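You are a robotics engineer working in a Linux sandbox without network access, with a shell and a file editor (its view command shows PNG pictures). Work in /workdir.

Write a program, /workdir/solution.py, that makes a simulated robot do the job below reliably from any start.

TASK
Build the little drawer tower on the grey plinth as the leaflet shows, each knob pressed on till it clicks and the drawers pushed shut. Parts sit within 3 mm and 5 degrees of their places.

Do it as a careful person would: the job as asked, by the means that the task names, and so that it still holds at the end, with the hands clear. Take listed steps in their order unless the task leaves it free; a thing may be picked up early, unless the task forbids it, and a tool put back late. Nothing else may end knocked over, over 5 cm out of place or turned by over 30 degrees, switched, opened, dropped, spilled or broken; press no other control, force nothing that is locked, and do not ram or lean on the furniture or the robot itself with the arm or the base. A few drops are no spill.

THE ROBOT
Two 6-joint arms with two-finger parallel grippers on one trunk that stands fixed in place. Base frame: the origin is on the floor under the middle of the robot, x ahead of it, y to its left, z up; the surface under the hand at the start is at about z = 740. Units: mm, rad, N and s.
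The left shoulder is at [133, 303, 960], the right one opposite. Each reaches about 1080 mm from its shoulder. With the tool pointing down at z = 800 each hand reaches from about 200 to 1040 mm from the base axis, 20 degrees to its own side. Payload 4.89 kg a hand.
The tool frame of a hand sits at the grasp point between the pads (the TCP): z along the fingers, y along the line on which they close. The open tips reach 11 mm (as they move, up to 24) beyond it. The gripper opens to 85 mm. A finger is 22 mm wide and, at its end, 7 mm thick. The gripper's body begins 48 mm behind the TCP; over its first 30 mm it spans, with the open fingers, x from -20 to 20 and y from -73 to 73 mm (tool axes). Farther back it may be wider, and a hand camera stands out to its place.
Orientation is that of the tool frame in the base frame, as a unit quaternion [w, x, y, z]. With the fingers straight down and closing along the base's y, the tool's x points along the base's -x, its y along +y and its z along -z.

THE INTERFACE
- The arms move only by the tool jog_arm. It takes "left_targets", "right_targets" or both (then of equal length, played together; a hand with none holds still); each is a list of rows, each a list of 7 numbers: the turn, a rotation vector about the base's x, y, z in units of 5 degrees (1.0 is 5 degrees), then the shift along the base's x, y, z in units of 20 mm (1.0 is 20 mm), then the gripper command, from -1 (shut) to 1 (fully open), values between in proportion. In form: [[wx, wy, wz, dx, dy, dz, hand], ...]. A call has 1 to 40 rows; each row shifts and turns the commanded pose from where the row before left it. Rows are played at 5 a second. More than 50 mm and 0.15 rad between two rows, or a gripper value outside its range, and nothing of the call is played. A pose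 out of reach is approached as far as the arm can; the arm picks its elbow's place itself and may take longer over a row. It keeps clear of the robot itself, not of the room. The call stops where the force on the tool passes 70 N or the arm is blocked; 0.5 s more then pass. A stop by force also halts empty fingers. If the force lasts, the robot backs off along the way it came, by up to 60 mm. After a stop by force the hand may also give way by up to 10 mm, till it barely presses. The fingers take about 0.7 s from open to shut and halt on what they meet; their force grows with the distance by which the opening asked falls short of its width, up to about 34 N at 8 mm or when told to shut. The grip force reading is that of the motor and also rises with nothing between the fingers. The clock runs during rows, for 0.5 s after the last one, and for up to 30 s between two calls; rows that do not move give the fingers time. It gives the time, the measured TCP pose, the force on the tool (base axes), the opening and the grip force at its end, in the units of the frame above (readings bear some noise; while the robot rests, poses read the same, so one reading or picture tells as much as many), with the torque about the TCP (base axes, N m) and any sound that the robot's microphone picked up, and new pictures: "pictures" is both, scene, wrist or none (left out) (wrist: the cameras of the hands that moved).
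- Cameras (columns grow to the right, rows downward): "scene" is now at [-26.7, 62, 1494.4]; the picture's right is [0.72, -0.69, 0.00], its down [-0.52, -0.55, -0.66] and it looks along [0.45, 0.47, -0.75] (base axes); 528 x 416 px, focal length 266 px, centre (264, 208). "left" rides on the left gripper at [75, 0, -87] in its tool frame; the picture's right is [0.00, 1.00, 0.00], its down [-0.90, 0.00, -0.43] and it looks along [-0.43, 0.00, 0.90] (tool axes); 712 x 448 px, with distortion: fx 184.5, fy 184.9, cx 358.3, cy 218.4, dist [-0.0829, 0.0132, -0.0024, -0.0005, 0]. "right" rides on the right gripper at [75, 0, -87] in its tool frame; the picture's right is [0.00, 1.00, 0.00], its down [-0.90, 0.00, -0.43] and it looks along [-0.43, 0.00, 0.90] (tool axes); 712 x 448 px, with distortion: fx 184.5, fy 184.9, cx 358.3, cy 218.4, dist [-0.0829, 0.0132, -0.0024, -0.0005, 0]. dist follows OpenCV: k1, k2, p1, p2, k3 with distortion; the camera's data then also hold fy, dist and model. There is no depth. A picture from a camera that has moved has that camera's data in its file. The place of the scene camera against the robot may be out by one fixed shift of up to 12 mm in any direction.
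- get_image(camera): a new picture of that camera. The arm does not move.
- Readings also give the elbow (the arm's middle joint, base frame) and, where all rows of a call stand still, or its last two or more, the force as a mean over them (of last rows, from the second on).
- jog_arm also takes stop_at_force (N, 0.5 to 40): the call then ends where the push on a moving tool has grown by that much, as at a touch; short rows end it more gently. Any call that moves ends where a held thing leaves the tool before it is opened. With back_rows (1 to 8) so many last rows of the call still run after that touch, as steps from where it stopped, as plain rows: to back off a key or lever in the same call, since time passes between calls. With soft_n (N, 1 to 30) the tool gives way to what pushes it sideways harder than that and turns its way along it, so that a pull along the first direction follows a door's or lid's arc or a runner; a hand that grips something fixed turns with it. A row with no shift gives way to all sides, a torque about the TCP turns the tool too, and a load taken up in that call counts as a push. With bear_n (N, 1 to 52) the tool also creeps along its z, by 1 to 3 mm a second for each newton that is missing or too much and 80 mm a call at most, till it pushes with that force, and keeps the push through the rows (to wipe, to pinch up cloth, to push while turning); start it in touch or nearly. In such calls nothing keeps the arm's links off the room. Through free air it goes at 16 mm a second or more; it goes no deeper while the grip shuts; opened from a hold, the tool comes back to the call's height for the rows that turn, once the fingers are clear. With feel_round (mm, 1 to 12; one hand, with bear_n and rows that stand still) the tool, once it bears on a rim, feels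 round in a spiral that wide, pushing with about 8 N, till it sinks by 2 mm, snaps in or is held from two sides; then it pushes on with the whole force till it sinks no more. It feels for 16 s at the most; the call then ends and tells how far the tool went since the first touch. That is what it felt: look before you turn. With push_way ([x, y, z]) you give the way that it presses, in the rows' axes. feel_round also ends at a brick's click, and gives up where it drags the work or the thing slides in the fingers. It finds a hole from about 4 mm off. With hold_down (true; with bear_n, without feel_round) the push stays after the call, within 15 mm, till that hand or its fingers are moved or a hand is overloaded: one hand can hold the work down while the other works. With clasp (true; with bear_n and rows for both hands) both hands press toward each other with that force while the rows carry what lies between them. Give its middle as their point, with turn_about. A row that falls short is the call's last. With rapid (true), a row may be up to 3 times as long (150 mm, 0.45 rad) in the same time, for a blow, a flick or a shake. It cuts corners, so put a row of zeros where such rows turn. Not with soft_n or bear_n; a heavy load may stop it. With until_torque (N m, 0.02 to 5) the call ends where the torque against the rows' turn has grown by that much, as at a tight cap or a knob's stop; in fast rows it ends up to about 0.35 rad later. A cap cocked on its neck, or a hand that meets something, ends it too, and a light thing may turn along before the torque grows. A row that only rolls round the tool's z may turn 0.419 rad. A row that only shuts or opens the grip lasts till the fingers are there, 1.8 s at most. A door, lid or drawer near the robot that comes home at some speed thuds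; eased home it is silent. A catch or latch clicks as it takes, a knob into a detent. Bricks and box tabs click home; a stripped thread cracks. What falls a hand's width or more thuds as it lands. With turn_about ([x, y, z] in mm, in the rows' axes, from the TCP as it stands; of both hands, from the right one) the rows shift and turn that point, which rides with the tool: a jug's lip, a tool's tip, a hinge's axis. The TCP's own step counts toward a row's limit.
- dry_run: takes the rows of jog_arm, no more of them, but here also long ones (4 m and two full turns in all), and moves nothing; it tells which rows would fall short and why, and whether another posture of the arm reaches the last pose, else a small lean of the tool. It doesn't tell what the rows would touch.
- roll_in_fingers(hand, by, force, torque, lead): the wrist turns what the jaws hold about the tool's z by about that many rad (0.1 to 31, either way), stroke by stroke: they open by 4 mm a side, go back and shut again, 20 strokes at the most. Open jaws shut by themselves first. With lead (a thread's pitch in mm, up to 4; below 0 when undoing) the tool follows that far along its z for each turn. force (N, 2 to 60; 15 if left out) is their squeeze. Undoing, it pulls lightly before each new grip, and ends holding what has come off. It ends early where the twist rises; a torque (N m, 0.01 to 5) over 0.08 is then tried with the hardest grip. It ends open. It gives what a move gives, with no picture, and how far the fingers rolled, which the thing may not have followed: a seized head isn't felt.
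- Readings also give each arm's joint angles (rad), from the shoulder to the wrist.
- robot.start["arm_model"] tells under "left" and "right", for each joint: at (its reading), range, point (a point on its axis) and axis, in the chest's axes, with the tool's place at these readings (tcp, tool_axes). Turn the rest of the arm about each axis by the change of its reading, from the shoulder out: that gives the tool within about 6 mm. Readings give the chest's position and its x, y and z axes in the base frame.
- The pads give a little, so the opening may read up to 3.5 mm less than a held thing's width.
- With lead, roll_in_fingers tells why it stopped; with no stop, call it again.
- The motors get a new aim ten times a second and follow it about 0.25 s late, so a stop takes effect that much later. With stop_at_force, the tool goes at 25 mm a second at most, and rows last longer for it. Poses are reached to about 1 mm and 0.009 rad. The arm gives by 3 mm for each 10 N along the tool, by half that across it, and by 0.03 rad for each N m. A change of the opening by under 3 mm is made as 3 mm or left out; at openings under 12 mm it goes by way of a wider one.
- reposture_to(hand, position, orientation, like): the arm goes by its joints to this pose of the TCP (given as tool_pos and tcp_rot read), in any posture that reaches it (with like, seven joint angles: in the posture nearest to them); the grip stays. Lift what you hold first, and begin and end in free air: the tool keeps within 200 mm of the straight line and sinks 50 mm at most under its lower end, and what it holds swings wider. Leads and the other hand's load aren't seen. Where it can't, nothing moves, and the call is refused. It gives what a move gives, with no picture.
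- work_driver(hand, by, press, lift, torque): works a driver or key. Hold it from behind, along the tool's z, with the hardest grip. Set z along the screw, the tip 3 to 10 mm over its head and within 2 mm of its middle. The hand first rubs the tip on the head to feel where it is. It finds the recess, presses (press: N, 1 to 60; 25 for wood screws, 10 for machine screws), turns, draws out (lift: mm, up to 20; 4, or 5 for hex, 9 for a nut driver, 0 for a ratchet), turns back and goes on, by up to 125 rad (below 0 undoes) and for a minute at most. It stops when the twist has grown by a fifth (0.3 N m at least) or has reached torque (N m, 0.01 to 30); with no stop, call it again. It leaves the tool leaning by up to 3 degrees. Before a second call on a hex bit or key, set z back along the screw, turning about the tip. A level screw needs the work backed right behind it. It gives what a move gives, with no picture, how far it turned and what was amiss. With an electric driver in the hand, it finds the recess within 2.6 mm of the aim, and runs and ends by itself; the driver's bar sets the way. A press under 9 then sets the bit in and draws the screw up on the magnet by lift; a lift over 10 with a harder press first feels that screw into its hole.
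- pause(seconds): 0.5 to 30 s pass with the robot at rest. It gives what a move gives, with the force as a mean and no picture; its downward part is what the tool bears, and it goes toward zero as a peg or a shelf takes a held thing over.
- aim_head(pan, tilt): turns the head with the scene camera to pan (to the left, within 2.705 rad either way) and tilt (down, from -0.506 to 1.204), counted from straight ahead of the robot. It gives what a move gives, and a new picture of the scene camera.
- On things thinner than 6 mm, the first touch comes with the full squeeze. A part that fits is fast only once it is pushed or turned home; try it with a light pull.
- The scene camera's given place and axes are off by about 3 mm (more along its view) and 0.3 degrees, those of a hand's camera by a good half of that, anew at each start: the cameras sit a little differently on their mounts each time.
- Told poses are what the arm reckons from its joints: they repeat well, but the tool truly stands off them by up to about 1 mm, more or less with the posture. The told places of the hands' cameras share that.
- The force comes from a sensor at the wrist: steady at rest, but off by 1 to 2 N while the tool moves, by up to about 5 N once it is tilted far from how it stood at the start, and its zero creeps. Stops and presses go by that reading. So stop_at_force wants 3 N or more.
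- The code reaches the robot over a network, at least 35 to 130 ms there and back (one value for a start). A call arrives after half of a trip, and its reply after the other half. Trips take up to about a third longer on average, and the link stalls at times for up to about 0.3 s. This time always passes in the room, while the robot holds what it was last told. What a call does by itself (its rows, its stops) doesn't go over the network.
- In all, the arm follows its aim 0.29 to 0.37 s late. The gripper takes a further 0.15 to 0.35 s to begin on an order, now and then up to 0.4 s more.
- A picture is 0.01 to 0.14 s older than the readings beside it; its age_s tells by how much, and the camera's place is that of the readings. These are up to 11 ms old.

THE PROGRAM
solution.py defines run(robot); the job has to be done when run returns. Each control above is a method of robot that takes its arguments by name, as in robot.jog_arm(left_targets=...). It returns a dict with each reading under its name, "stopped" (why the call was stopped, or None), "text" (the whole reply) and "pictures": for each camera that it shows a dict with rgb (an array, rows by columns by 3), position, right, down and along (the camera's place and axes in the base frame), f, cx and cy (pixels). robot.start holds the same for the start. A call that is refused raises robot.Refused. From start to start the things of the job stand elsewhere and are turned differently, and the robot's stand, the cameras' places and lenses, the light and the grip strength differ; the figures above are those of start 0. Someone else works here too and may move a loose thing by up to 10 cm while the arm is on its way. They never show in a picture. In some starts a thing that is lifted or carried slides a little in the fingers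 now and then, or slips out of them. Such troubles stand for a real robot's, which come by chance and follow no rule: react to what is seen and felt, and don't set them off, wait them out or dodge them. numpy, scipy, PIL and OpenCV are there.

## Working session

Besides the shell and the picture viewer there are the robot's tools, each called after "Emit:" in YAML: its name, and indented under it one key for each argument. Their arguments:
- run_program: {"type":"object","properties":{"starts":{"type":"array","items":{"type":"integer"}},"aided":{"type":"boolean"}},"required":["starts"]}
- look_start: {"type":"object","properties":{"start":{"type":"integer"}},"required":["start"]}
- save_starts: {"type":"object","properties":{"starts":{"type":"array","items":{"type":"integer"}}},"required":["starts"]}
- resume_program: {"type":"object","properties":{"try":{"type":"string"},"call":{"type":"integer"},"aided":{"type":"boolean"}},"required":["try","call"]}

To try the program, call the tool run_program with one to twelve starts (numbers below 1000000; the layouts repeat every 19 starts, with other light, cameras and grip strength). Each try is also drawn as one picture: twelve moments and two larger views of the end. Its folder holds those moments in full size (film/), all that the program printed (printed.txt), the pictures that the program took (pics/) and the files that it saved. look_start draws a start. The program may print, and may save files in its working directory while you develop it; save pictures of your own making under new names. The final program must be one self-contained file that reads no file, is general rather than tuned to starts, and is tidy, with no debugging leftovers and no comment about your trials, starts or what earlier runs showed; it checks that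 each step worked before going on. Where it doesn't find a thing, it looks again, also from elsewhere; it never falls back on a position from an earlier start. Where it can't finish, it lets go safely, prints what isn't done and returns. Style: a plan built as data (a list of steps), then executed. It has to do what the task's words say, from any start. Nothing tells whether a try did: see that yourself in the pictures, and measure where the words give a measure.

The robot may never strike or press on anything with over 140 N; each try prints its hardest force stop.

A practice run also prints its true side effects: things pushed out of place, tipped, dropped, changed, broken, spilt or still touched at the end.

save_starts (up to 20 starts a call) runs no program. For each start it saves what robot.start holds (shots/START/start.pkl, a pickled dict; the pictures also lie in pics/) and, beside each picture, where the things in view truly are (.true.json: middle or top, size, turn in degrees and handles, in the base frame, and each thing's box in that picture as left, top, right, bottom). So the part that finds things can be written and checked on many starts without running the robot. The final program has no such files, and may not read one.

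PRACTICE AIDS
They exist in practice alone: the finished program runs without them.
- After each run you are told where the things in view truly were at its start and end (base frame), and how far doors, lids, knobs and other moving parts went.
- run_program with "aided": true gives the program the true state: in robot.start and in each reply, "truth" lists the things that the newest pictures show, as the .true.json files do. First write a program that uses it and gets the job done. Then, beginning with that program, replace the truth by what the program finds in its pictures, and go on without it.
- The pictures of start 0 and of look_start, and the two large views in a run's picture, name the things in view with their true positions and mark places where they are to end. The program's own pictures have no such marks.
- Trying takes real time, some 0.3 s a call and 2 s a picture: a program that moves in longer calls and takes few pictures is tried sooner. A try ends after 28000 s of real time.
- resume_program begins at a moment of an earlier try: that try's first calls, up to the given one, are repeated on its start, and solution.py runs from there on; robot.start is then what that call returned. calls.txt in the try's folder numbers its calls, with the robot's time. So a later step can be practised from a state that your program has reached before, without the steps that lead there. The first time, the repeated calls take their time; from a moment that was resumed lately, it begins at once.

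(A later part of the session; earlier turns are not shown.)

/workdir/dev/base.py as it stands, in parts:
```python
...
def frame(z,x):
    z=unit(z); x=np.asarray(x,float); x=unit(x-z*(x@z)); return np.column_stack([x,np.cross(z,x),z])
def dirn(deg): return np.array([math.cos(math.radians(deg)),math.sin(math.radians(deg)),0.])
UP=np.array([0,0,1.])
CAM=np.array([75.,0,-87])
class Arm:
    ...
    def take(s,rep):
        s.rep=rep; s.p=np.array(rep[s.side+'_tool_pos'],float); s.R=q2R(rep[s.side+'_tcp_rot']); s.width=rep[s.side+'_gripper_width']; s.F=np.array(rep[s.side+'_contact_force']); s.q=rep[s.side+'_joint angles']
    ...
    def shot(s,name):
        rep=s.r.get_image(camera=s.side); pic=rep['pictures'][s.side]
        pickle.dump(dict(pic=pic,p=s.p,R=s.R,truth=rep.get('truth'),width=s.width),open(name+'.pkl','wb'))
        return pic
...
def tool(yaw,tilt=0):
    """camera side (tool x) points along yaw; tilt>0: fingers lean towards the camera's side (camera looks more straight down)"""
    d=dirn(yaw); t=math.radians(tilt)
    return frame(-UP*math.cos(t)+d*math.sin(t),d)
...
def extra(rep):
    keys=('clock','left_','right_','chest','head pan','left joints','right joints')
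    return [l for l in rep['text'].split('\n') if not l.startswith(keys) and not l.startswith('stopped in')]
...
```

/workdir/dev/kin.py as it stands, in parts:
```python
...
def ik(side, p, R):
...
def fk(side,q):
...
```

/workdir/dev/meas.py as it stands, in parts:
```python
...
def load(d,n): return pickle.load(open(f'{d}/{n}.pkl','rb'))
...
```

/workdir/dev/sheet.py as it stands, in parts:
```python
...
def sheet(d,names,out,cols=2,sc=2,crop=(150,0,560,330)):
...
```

View /workdir/pics/a.png

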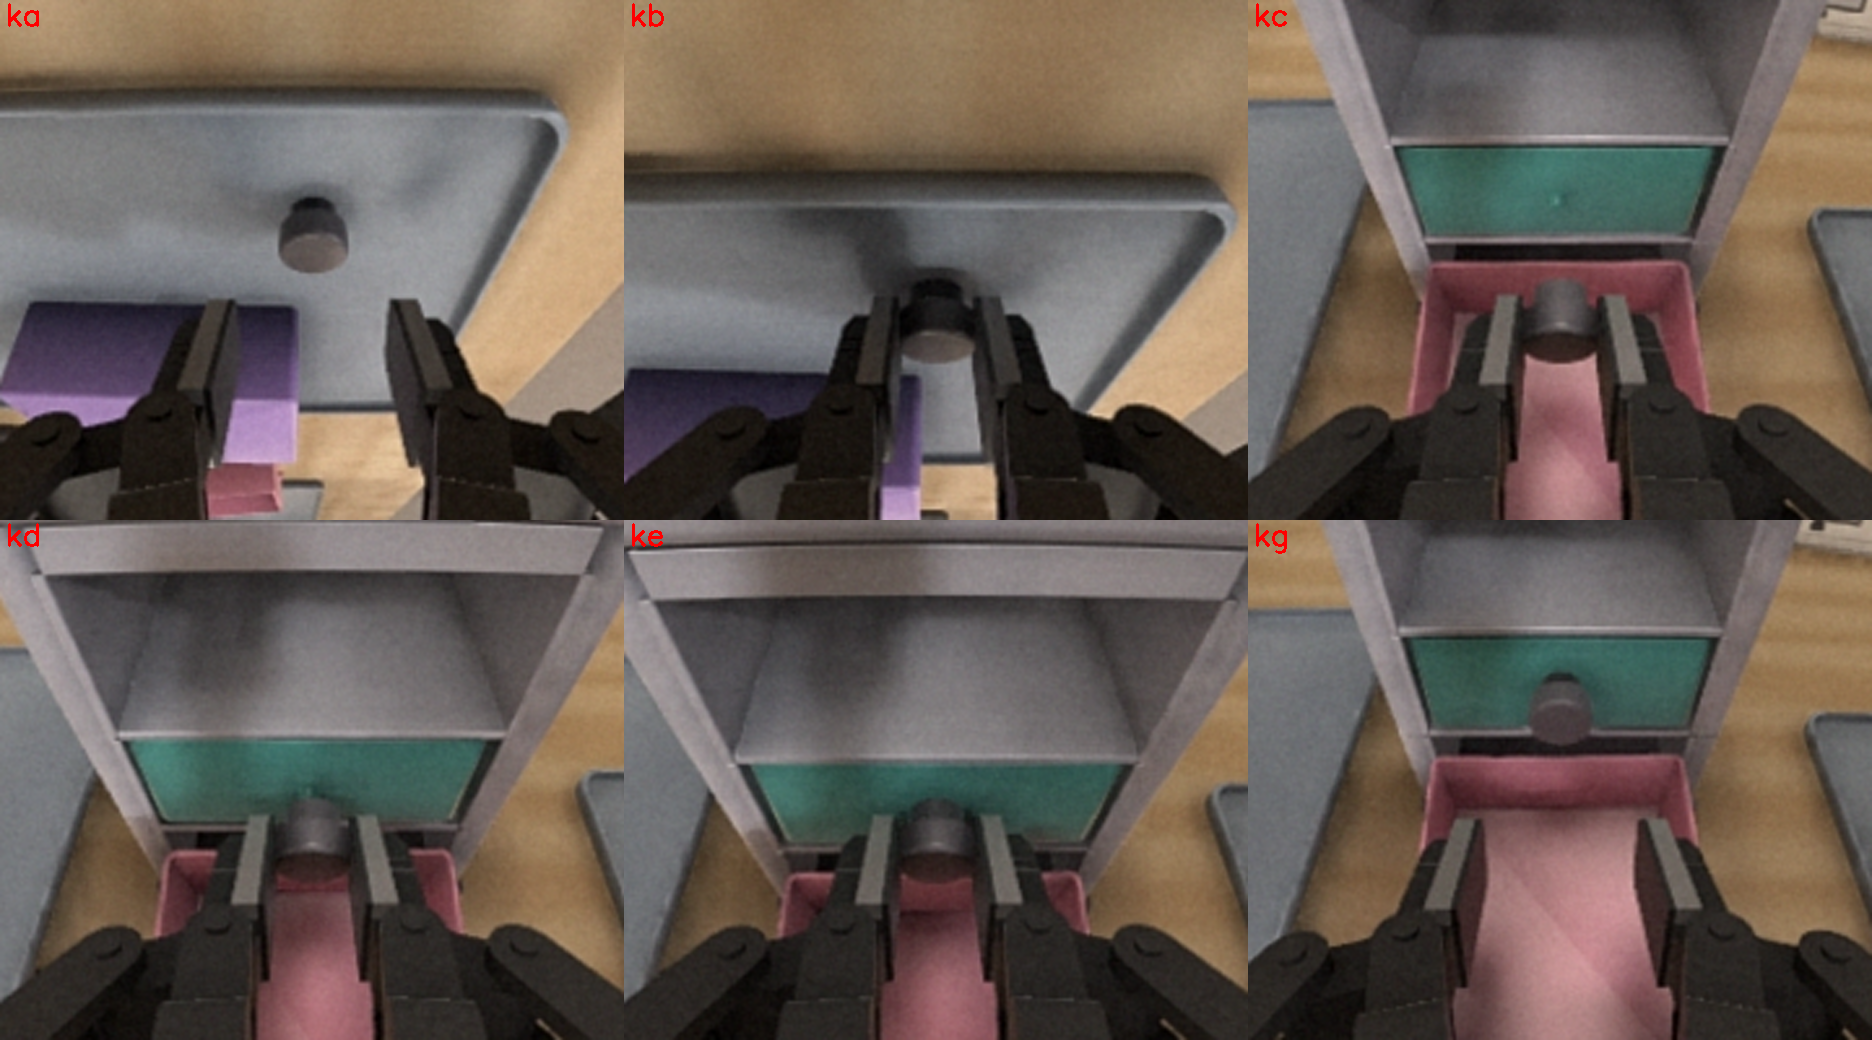

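```bash
cd /workdir
cat >> dev/base.py <<'E'
def joint(A,p,R):
    q0=ik(A.side,A.cp,A.cR); q1=ik(A.side,np.asarray(p,float),R)
    if not np.isfinite(q1).all() or abs(q1[5])>3.03: print('unreachable',p,q1); return False
    n=int(max(np.abs(q1-q0)/np.array([.045,.05,.06,.1,.1,.12])))+2
    while True:
        P,Rs,_=fk(A.side,q0+(q1-q0)*np.linspace(0,1,n+1)[:,None])
        d=np.diff(P,axis=0); w=Rot.from_matrix(Rs[1:]@Rs[:-1].transpose(0,2,1)).as_rotvec()
        if np.linalg.norm(d,axis=1).max()<48 and np.linalg.norm(w,axis=1).max()<.145: break
        n+=1
    rows=np.c_[w/math.radians(5),d/20,np.full(n,A.g)].tolist()+[[0]*6+[A.g]]
    for i in range(0,len(rows),40): rep=A.r.jog_arm(**{A.side+'_targets':rows[i:i+40]}); A.take(rep)
    A.cp,A.cR=P[-1],Rs[-1]
    if rep['stopped'] or extra(rep) or np.linalg.norm(A.p-A.cp)>4: print('!!',A.p,A.cp,extra(rep))
    return True
def vlook(A,name,target,yaw,tilt,dist,ang=0):
    R=tool(yaw,tilt); a=math.radians(ang); ray=R@np.array([-math.sin(a),0,math.cos(a)])
    if joint(A,np.asarray(target,float)-ray*dist-R@CAM,R): A.shot(name)
E
cat > dev/e1.py <<'E'
def run(robot):
    A=Arm(robot,'left'); L=Arm(robot,'right')
    A.g=1; L.g=1
    To=np.array([561,186,740.])
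    joint(L,[500,-400,1100],tool(180))
    joint(A,[560,300,1050],tool(180))
    for i,yaw in enumerate((180,135,90,45,10)):
        vlook(A,f'w{i}',To+UP*140+dirn(yaw)*50,yaw,-25,190,25)
        joint(A,A.cp+UP*60,A.cR)
    joint(A,[560,300,1100],tool(180))
    for i,yaw in enumerate((-60,-25)):
        vlook(A,f'w{5+i}',To+UP*140+dirn(yaw)*50,yaw,-20,200,25)
        joint(A,A.cp+UP*60,A.cR)
    joint(A,[560,300,1100],tool(180))
    vlook(A,'w7',To+UP*170,180,20,170,20)
    joint(A,[560,500,1100],tool(180))
    R=frame([0,-math.sin(1.),-math.cos(1.)],[0,1,0]); joint(A,[561,330,900],R); A.shot('w8')
    joint(A,[560,500,1100],tool(180))
    R=frame([math.sin(.9),0,-math.cos(.9)],[-1,0,0]); joint(A,[470,186,1000],R); joint(A,[470,186,930],R); A.shot('w9')
E
cat dev/base.py dev/kin.py dev/e1.py > solution.py
```

```text
(no output)
```

Emit:
resume_program:
  try: "005_start1"
  call: 79
  aided: true

```text
start 1: the program ran to its end; ended at 178 s after 34 calls; force stops 0; side effects: none; picture: runs/011_start1/film.png
truly, at the start (base frame, mm): grey plinth middle [533.0, 166.0, 748.0], turned 139.0 degrees; tower frame middle [434.0, 372.0, 770.0], turned -91.0 degrees; little pink drawer middle [440.0, -15.0, 803.0], turned -90.0 degrees; tower frame middle [436.0, 524.0, 770.0], turned -91.0 degrees; little teal drawer middle [525.0, -15.0, 803.0], turned -90.0 degrees; tower frame middle [586.0, 370.0, 770.0], turned -91.0 degrees; little purple drawer middle [355.0, -15.0, 803.0], turned -90.0 degrees; tower top middle [588.0, 522.0, 757.0], turned -91.0 degrees; drawer knob middle [370.0, -120.0, 752.0], turned 90.0 degrees; drawer knob middle [533.0, -102.0, 752.0], turned -23.0 degrees; drawer knob middle [494.0, -174.0, 750.0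], turned -33.0 degrees; drawer tray middle [440.0, -55.0, 745.0], turned -90.0 degrees; frame tray middle [511.0, 447.0, 745.0], turned -91.0 degrees; leaflet middle [886.0, 99.0, 873.0], turned -101.0 degrees
truly, at the end (base frame, mm): grey plinth middle [560.0, 186.0, 748.0], turned 90.0 degrees; tower frame middle [560.0, 186.0, 776.0], turned -90.0 degrees; little pink drawer middle [440.0, -15.0, 803.0], turned -90.0 degrees; tower frame middle [561.0, 186.0, 868.0], turned -90.0 degrees; little teal drawer middle [525.0, -15.0, 803.0], turned -90.0 degrees; tower frame middle [560.0, 186.0, 822.0], turned -90.0 degrees; little purple drawer middle [355.0, -15.0, 803.0], turned -90.0 degrees; tower top middle [561.0, 185.0, 901.0], turned -90.0 degrees; drawer knob middle [370.0, -120.0, 752.0], turned 90.0 degrees; drawer knob middle [533.0, -102.0, 752.0], turned -23.0 degrees; drawer knob middle [494.0, -174.0, 750.0], turned -33.0 degrees; drawer tray middle [440.0, -55.0, 745.0], turned -90.0 degrees; frame tray middle [511.0, 447.0, 745.0], turned -91.0 degrees; leaflet middle [886.0, 99.0, 873.0], turned -101.0 degrees
```

```bash
cd /workdir; ls; ls dev runs pics | head -150
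```

```text
dev
lay.py
pics
runs
shots
solution.py
start0
dev:
an.py
base.py
e1.py
kin.py
meas.py
sheet.py

pics:
a.png
all_left_0.png
all_left_12.png
all_right_0.png
all_right_12.png
all_scene_0.png
all_scene_12.png
b.png
c.png

runs:
002_start1
003_start1
004_start1
005_start1
006_start1
007_start1
008_start1
009_start1
010_start1
011_start1
```

```bash
cd /workdir; cat dev/base.py; echo ------; cat dev/kin.py; echo ------; cat dev/meas.py; echo -----; cat dev/sheet.py; echo ----; cat lay.py
```

```text
import numpy as np, cv2, pickle, math
from scipy.spatial.transform import Rotation as Rot

def unit(v):
    v=np.asarray(v,float); return v/np.linalg.norm(v)
def q2R(q): return Rot.from_quat([q[1],q[2],q[3],q[0]]).as_matrix()
def R2q(R):
    x,y,z,w=Rot.from_matrix(R).as_quat(); return [float(w),float(x),float(y),float(z)]
def frame(z,x):
    z=unit(z); x=np.asarray(x,float); x=unit(x-z*(x@z)); return np.column_stack([x,np.cross(z,x),z])
def dirn(deg): return np.array([math.cos(math.radians(deg)),math.sin(math.radians(deg)),0.])
UP=np.array([0,0,1.])
CAM=np.array([75.,0,-87])
class Arm:
    def __init__(s,robot,side):
        s.r=robot; s.side=side; s.take(robot.start); s.g=s.width/85*2-1 if s.width<84 else 1; s.n=0; s.cp=s.p.copy(); s.cR=s.R.copy()
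    def take(s,rep):
        s.rep=rep; s.p=np.array(rep[s.side+'_tool_pos'],float); s.R=q2R(rep[s.side+'_tcp_rot']); s.width=rep[s.side+'_gripper_width']; s.F=np.array(rep[s.side+'_contact_force']); s.q=rep[s.side+'_joint angles']
    def go(s,p=None,R=None,g=None,step=40,astep=0.13,hold=0,**kw):
        p=s.cp if p is None else np.asarray(p,float); R=s.cR if R is None else R
        if g is not None: s.g=g
        d=p-s.cp; w=Rot.from_matrix(R@s.cR.T).as_rotvec(); s.cp=p.copy(); s.cR=R.copy()
        n=max(1,math.ceil(np.linalg.norm(d)/step),math.ceil(np.linalg.norm(w)/astep))
        rows=[list(w/n/math.radians(5))+list(d/n/20)+[s.g]]*n+[[0]*6+[s.g]]*hold
        rows=[[float(x) for x in r] for r in rows]
        for i in range(0,len(rows),40):
            rep=s.r.jog_arm(**{s.side+'_targets':rows[i:i+40]},**kw); s.take(rep)
            if rep['stopped'] or 'bear_n' in kw: s.cp=s.p.copy(); s.cR=s.R.copy()
            if rep['stopped']: print('STOP',rep['stopped'][:60]); break
        if np.linalg.norm(s.p-s.cp)>4: raise RuntimeError(f'short {s.p} {s.cp} {rep["text"]}')
        return rep
    def shot(s,name):
        rep=s.r.get_image(camera=s.side); pic=rep['pictures'][s.side]
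        pickle.dump(dict(pic=pic,p=s.p,R=s.R,truth=rep.get('truth'),width=s.width),open(name+'.pkl','wb'))
        return pic
    def say(s,t=''):
        print(t,s.side,s.p.round(1),'F',s.F,'w',s.width,'q',s.q)
def tool(yaw,tilt=0):
    """camera side (tool x) points along yaw; tilt>0: fingers lean towards the camera's side (camera looks more straight down)"""
    d=dirn(yaw); t=math.radians(tilt)
    return frame(-UP*math.cos(t)+d*math.sin(t),d)
def look(A,name,target,yaw,tilt,dist,ang=0):
    """put target on the ray ang degrees from tool z (towards the camera axis) at dist from the camera"""
    R=tool(yaw,tilt); a=math.radians(ang); ray=R@np.array([-math.sin(a),0,math.cos(a)])
    p=np.asarray(target,float)-ray*dist-R@CAM
    A.go(p,R); A.say(name); A.shot(name)
def G(w): return w/85*2-1
def Rz(deg): return Rot.from_euler('z',deg,degrees=True).as_matrix()
def extra(rep):
    keys=('clock','left_','right_','chest','head pan','left joints','right joints')
    return [l for l in rep['text'].split('\n') if not l.startswith(keys) and not l.startswith('stopped in')]
def goto(A,p,R,tag='',n=2,**kw):
    for i in range(n):
        rep=A.go(p,R,**kw)
        e=A.p-p; w=Rot.from_matrix(A.R@R.T).as_rotvec()
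        print(tag,'err',e.round(2),np.degrees(w).round(2),'F',A.F,extra(rep))
def touch(A,d,f=5,step=2,**kw):
    rep=A.go(A.cp+np.asarray(d,float),step=step,stop_at_force=f,**kw); print('  touch ->',A.p,'F',A.F,'T',rep[A.side+'_ft_torque'],extra(rep)); return rep
def joint(A,p,R):
    q0=ik(A.side,A.cp,A.cR); q1=ik(A.side,np.asarray(p,float),R)
    if not np.isfinite(q1).all() or abs(q1[5])>3.03: print('unreachable',p,q1); return False
    n=int(max(np.abs(q1-q0)/np.array([.045,.05,.06,.1,.1,.12])))+2
    while True:
        P,Rs,_=fk(A.side,q0+(q1-q0)*np.linspace(0,1,n+1)[:,None])
        d=np.diff(P,axis=0); w=Rot.from_matrix(Rs[1:]@Rs[:-1].transpose(0,2,1)).as_rotvec()
        if np.linalg.norm(d,axis=1).max()<48 and np.linalg.norm(w,axis=1).max()<.145: break
        n+=1
    rows=np.c_[w/math.radians(5),d/20,np.full(n,A.g)].tolist()+[[0]*6+[A.g]]
    for i in range(0,len(rows),40): rep=A.r.jog_arm(**{A.side+'_targets':rows[i:i+40]}); A.take(rep)
    A.cp,A.cR=P[-1],Rs[-1]
    if rep['stopped'] or extra(rep) or np.linalg.norm(A.p-A.cp)>4: print('!!',A.p,A.cp,extra(rep))
    return True
def vlook(A,name,target,yaw,tilt,dist,ang=0):
    R=tool(yaw,tilt); a=math.radians(ang); ray=R@np.array([-math.sin(a),0,math.cos(a)])
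    if joint(A,np.asarray(target,float)-ray*dist-R@CAM,R): A.shot(name)
------
import numpy as np, math
UPPER, FORE, SIDE, WRIST, HAND = 425., 392., 134., 100., 242.
BASE = np.array([60., 420., 960.])
MIR = np.array([1., -1., 1.])
def ik(side, p, R):
    p=np.asarray(p,float); z=R[...,:,2]; x=R[...,:,0]
    if side=='right': p,z,x=p*MIR,z*MIR,x*MIR
    d=p-HAND*z-BASE
    r=np.hypot(d[...,0],d[...,1])
    with np.errstate(invalid='ignore'):
        a=np.arctan2(d[...,1],d[...,0])+np.arcsin(SIDE/r)
        u=np.stack([np.cos(a),np.sin(a),0*a],-1); n=np.stack([-np.sin(a),np.cos(a),0*a],-1)
        q5=np.arccos(np.clip(-(z*n).sum(-1),-1,1))
        phi=np.arctan2(-(z*u).sum(-1),-z[...,2])
        h=(d*u).sum(-1)-WRIST*np.cos(phi); v=d[...,2]+WRIST*np.sin(phi)
        q3=np.arccos((h*h+v*v-UPPER**2-FORE**2)/(2*UPPER*FORE))
        q2=np.arctan2(h,v)-np.arctan2(FORE*np.sin(q3),UPPER+FORE*np.cos(q3))
    a5=u*np.cos(phi)[...,None]-np.array([0,0,1.])*np.sin(phi)[...,None]
    q6=np.arctan2((np.cross(z,a5)*x).sum(-1),-(a5*x).sum(-1))
    return np.stack([-a,q2,q3,q2+q3-phi,q5,q6],-1)
def fk(side,q):
    q=np.asarray(q,float); a=-q[...,0]; Z=np.array([0,0,1.])
    u=np.stack([np.cos(a),np.sin(a),0*a],-1); n=np.stack([-np.sin(a),np.cos(a),0*a],-1)
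    def ray(t): return u*np.sin(t)[...,None]+Z*np.cos(t)[...,None]
    phi=q[...,1]+q[...,2]-q[...,3]
    sh=BASE-138*n; el=sh+UPPER*ray(q[...,1]); el2=el+131*n; w1=el2+FORE*ray(q[...,1]+q[...,2]); w2=w1-127*n
    a5=ray(phi+np.pi/2); w3=w2+WRIST*a5
    z=-n*np.cos(q[...,4])[...,None]-ray(phi)*np.sin(q[...,4])[...,None]
    x=-a5*np.cos(q[...,5])[...,None]+np.cross(z,a5)*np.sin(q[...,5])[...,None]
    p=w3+HAND*z
    pts=np.stack([BASE+0*n,sh,el,el2,w1,w2,w3,p],-2)
    if side=='right': p,z,x,pts=p*MIR,z*MIR,x*MIR,pts*MIR
    return p,np.stack([x,np.cross(z,x),z],-1),pts
------
import pickle,cv2,numpy as np,math
from scipy.spatial.transform import Rotation as Rot
from scipy.optimize import least_squares
from scipy.ndimage import map_coordinates
def load(d,n): return pickle.load(open(f'{d}/{n}.pkl','rb'))
def proj(pic,P,cal=np.zeros(6)):
    A=np.array([pic['right'],pic['down'],pic['along']])
    Q=(P-pic['position'])@A.T
    Q=(Q-cal[:3])@Rot.from_rotvec(cal[3:6]/100).as_matrix()
    x,y=Q[...,0]/Q[...,2],Q[...,1]/Q[...,2]
    k1,k2,p1,p2,k3=pic['dist']; r2=x*x+y*y; s=1+k1*r2+k2*r2*r2
    xd=x*s+2*p1*x*y+p2*(r2+2*x*x); yd=y*s+p1*(r2+2*y*y)+2*p2*x*y
    return np.stack([pic['f']*xd+pic['cx'],pic['fy']*yd+pic['cy']],-1)
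def rect(pic,c,yaw,z,half=80,res=0.2,cal=np.zeros(6),ax=None):
    g=np.arange(-half,half,res); X,Y=np.meshgrid(g,-g)
    a=math.radians(yaw); ex=np.array([math.cos(a),math.sin(a),0]); ey=np.array([-math.sin(a),math.cos(a),0])
    if ax is not None: ex,ey=ax
    P=np.array([c[0],c[1],z])+X[...,None]*ex+Y[...,None]*ey
    uv=proj(pic,P,cal).astype(np.float32)
    im=cv2.remap(np.ascontiguousarray(pic['rgb'][:,:,::-1]),uv[...,0],uv[...,1],cv2.INTER_CUBIC)
    for v in range(-half+10,half,10):
        i=int((v+half)/res); cv2.line(im,(i,0),(i,12),(0,0,255)); cv2.line(im,(0,i),(12,i),(0,0,255))
    return im
-----
import pickle,cv2,numpy as np,sys
def sheet(d,names,out,cols=2,sc=2,crop=(150,0,560,330)):
    ims=[]
    for n in names:
        im=pickle.load(open(f'{d}/{n}.pkl','rb'))['pic']['rgb'][:,:,::-1]
        im=cv2.resize(im[crop[1]:crop[3],crop[0]:crop[2]],None,fx=sc,fy=sc,interpolation=cv2.INTER_CUBIC)
        cv2.putText(im,n,(5,25),0,1,(0,0,255),2); ims.append(im)
    while len(ims)%cols: ims.append(ims[0]*0)
    cv2.imwrite(out,np.vstack([np.hstack(ims[i:i+cols]) for i in range(0,len(ims),cols)]))
----
import json,pickle,glob
for s in range(19):
    d=pickle.load(open(f'shots/{s}/start.pkl','rb'))
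    print('==',s,'L',d['left_tool_pos'],d['left_tcp_rot'],'R',d['right_tool_pos'],d['right_tcp_rot'],d['chest position'],d['head pan, tilt'], [ (k,p['rgb'].shape[:2],p['f']) for k,p in d['pictures'].items()])
    seen={}
    for f in glob.glob(f'shots/{s}/pics/*.true.json'):
        for t in json.load(open(f))['things']:
            seen[(t['name'],tuple(t['centre']))]=t
    for k in sorted(seen):
        t=seen[k]; print('   ',t['name'],t['centre'],t['size'],t['yaw'],t['foot_top_z'],{a:b for a,b in t.items() if a not in('name','centre','size','yaw','foot_top_z','box','tilt')})
```

```bash
cd /workdir; python3 -c "
import sys; sys.path.insert(0,'dev')
from sheet import sheet
sheet('runs/011_start1',['w0','w1','w2','w3','w4','w5'],'pics/a.png',cols=3,sc=1.6,crop=(170,0,550,300))
sheet('runs/011_start1',['w6','w7','w8','w9'],'pics/b.png',cols=2,sc=2,crop=(170,0,550,300))
"; cat dev/e1.py
```

```text
def run(robot):
    A=Arm(robot,'left'); L=Arm(robot,'right')
    A.g=1; L.g=1
    To=np.array([561,186,740.])
    joint(L,[500,-400,1100],tool(180))
    joint(A,[560,300,1050],tool(180))
    for i,yaw in enumerate((180,135,90,45,10)):
        vlook(A,f'w{i}',To+UP*140+dirn(yaw)*50,yaw,-25,190,25)
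        joint(A,A.cp+UP*60,A.cR)
    joint(A,[560,300,1100],tool(180))
    for i,yaw in enumerate((-60,-25)):
        vlook(A,f'w{5+i}',To+UP*140+dirn(yaw)*50,yaw,-20,200,25)
        joint(A,A.cp+UP*60,A.cR)
    joint(A,[560,300,1100],tool(180))
    vlook(A,'w7',To+UP*170,180,20,170,20)
    joint(A,[560,500,1100],tool(180))
    R=frame([0,-math.sin(1.),-math.cos(1.)],[0,1,0]); joint(A,[561,330,900],R); A.shot('w8')
    joint(A,[560,500,1100],tool(180))
    R=frame([math.sin(.9),0,-math.cos(.9)],[-1,0,0]); joint(A,[470,186,1000],R); joint(A,[470,186,930],R); A.shot('w9')
```

View /workdir/pics/a.png

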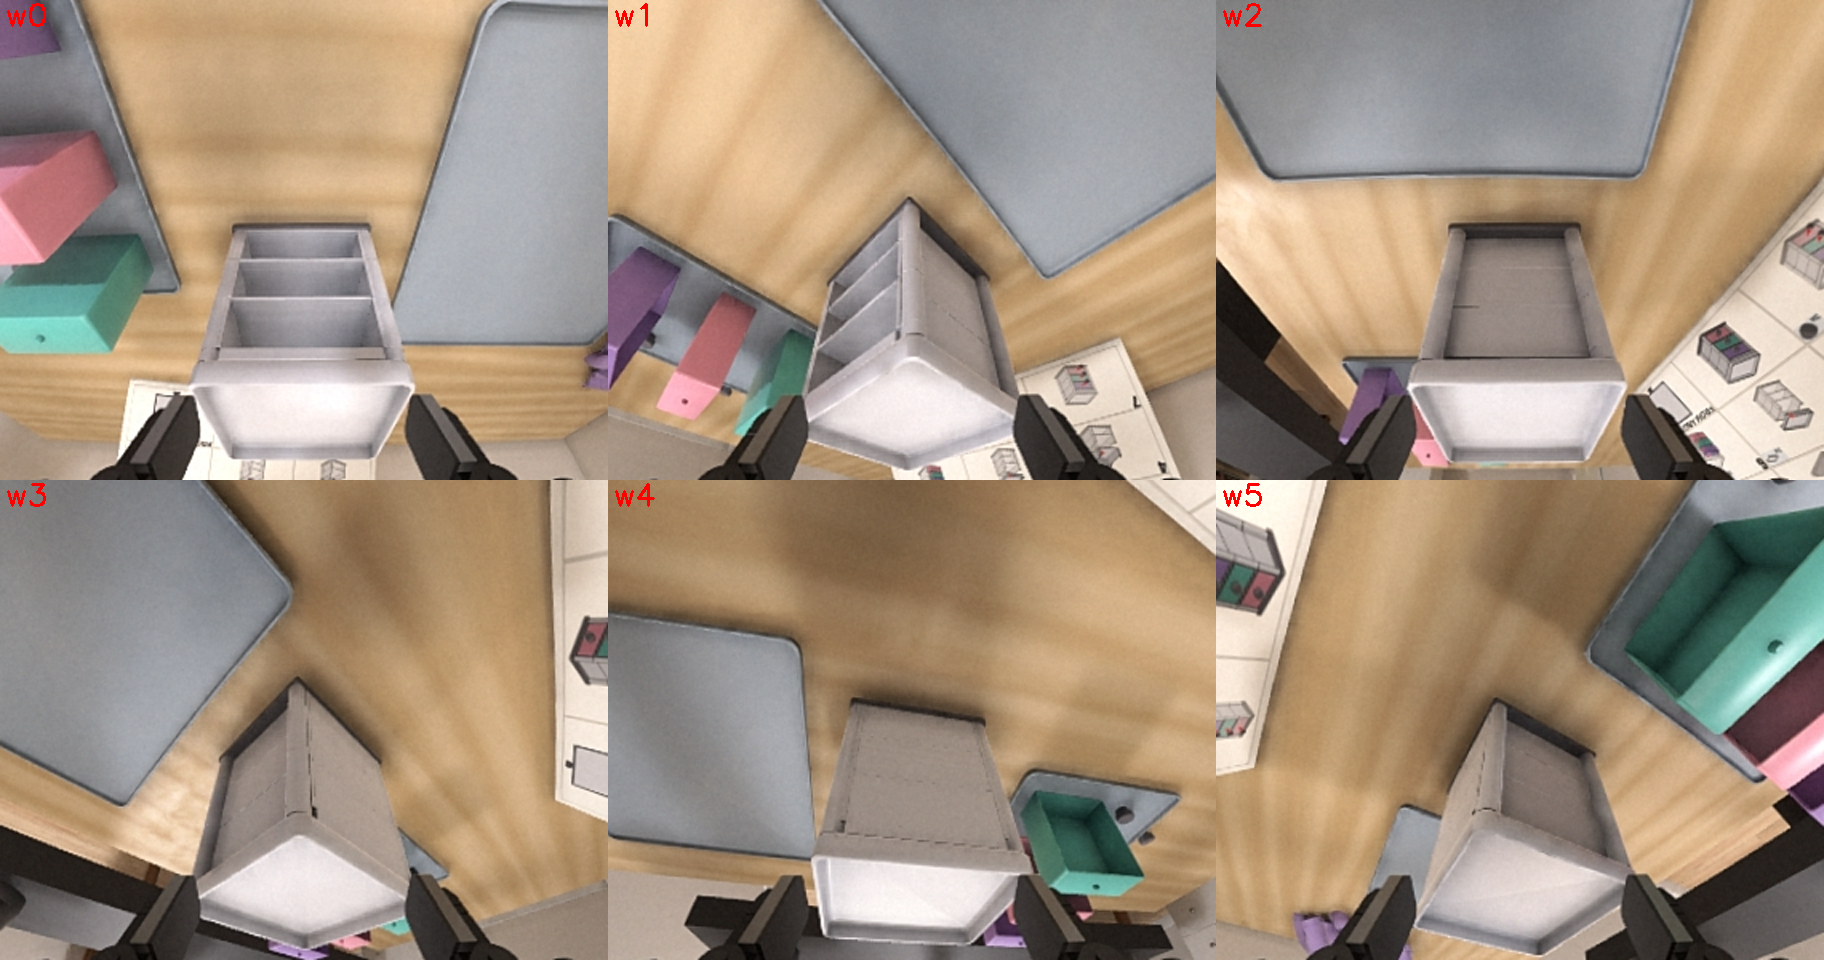

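View /workdir/pics/b.png

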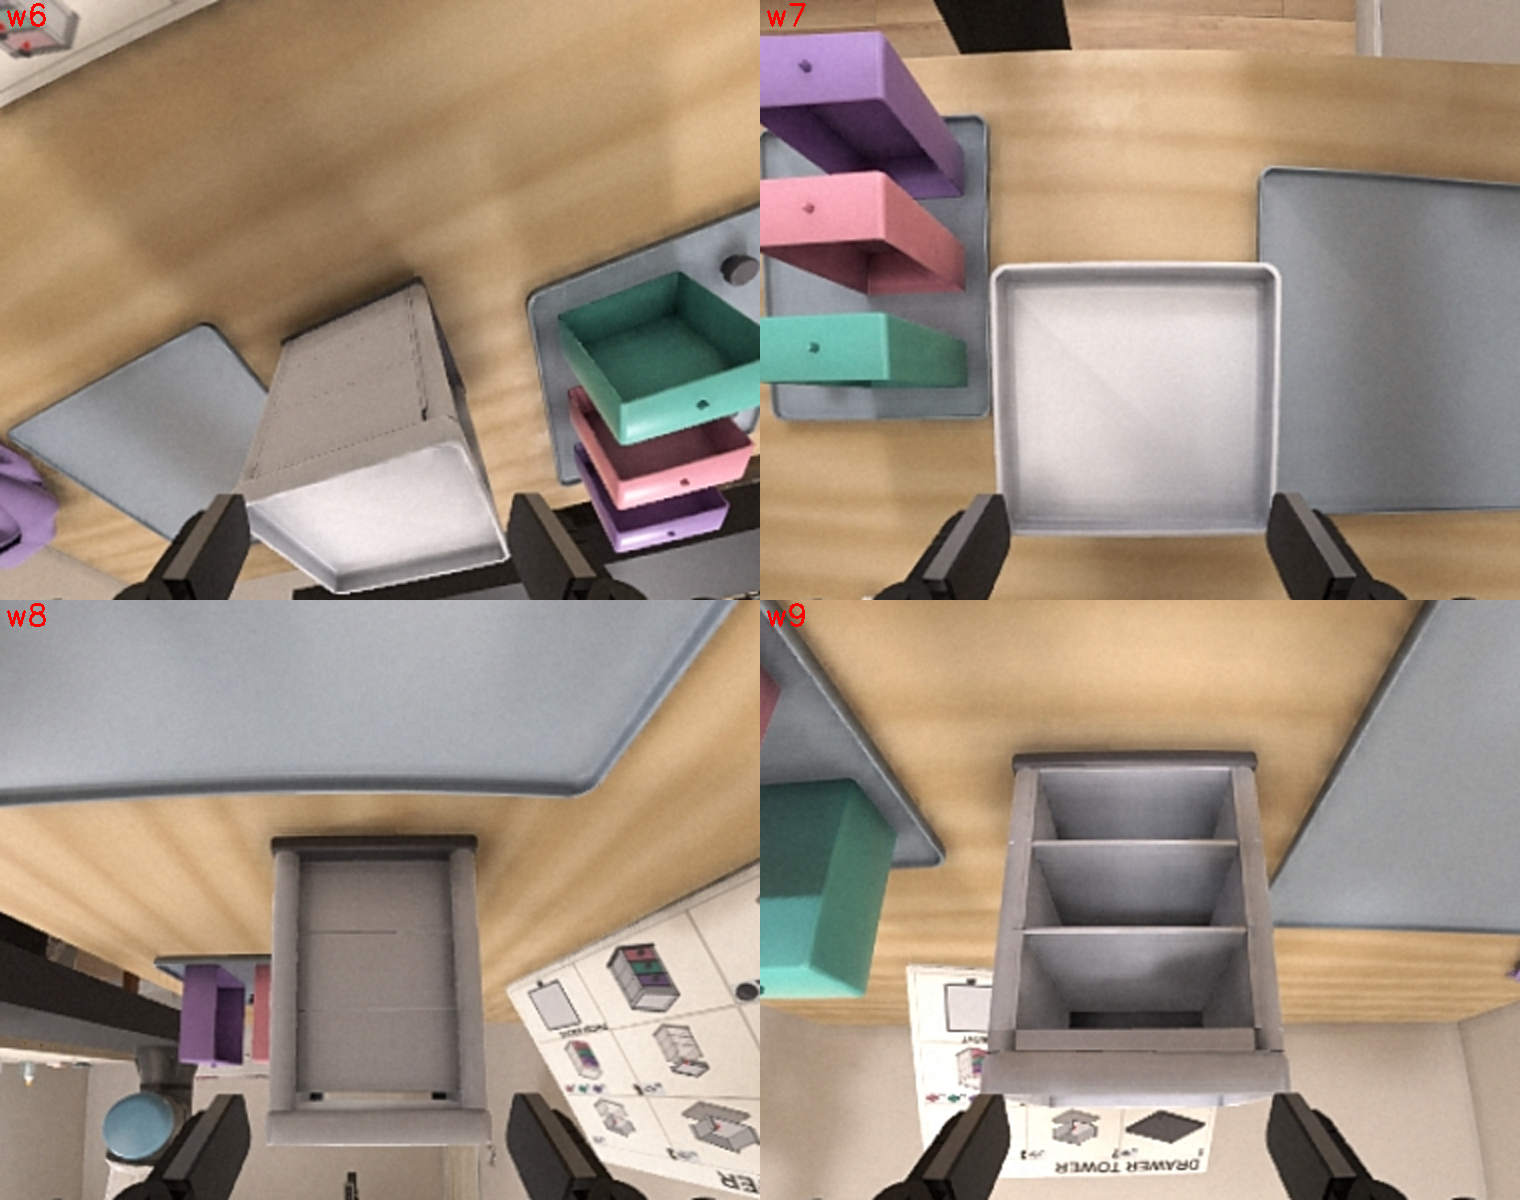

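```bash
cd /workdir; ls runs/003_start1 runs/003_start1/pics | head -60; python3 -c "
import sys,pickle,cv2,numpy as np; sys.path.insert(0,'dev')
ims=[]
for n in ['leaf_all','leaf6','leaf8','leaf7']:
    im=pickle.load(open(f'runs/003_start1/{n}.pkl','rb'))['pic']['rgb'][:,:,::-1]
    im=cv2.rotate(np.ascontiguousarray(im[0:300,130:590]),cv2.ROTATE_180)
    ims.append(cv2.resize(im,None,fx=2,fy=2,interpolation=cv2.INTER_CUBIC))
cv2.imwrite('pics/a.png',np.vstack([np.hstack(ims[:2]),np.hstack(ims[2:])]))
"
```

```text
runs/003_start1:
calls.txt
film
film.png
leaf0.pkl
leaf1.pkl
leaf2.pkl
leaf3.pkl
leaf4.pkl
leaf5.pkl
leaf6.pkl
leaf7.pkl
leaf8.pkl
leaf_all.pkl
pics
printed.txt
solution.py

runs/003_start1/pics:
000_left.json
000_left.png
000_right.json
000_right.png
000_scene.json
000_scene.png
003_left.json
003_left.png
006_left.json
006_left.png
008_left.json
008_left.png
010_left.json
010_left.png
013_left.json
013_left.png
015_left.json
015_left.png
017_left.json
017_left.png
020_left.json
020_left.png
022_left.json
022_left.png
024_left.json
024_left.png
```

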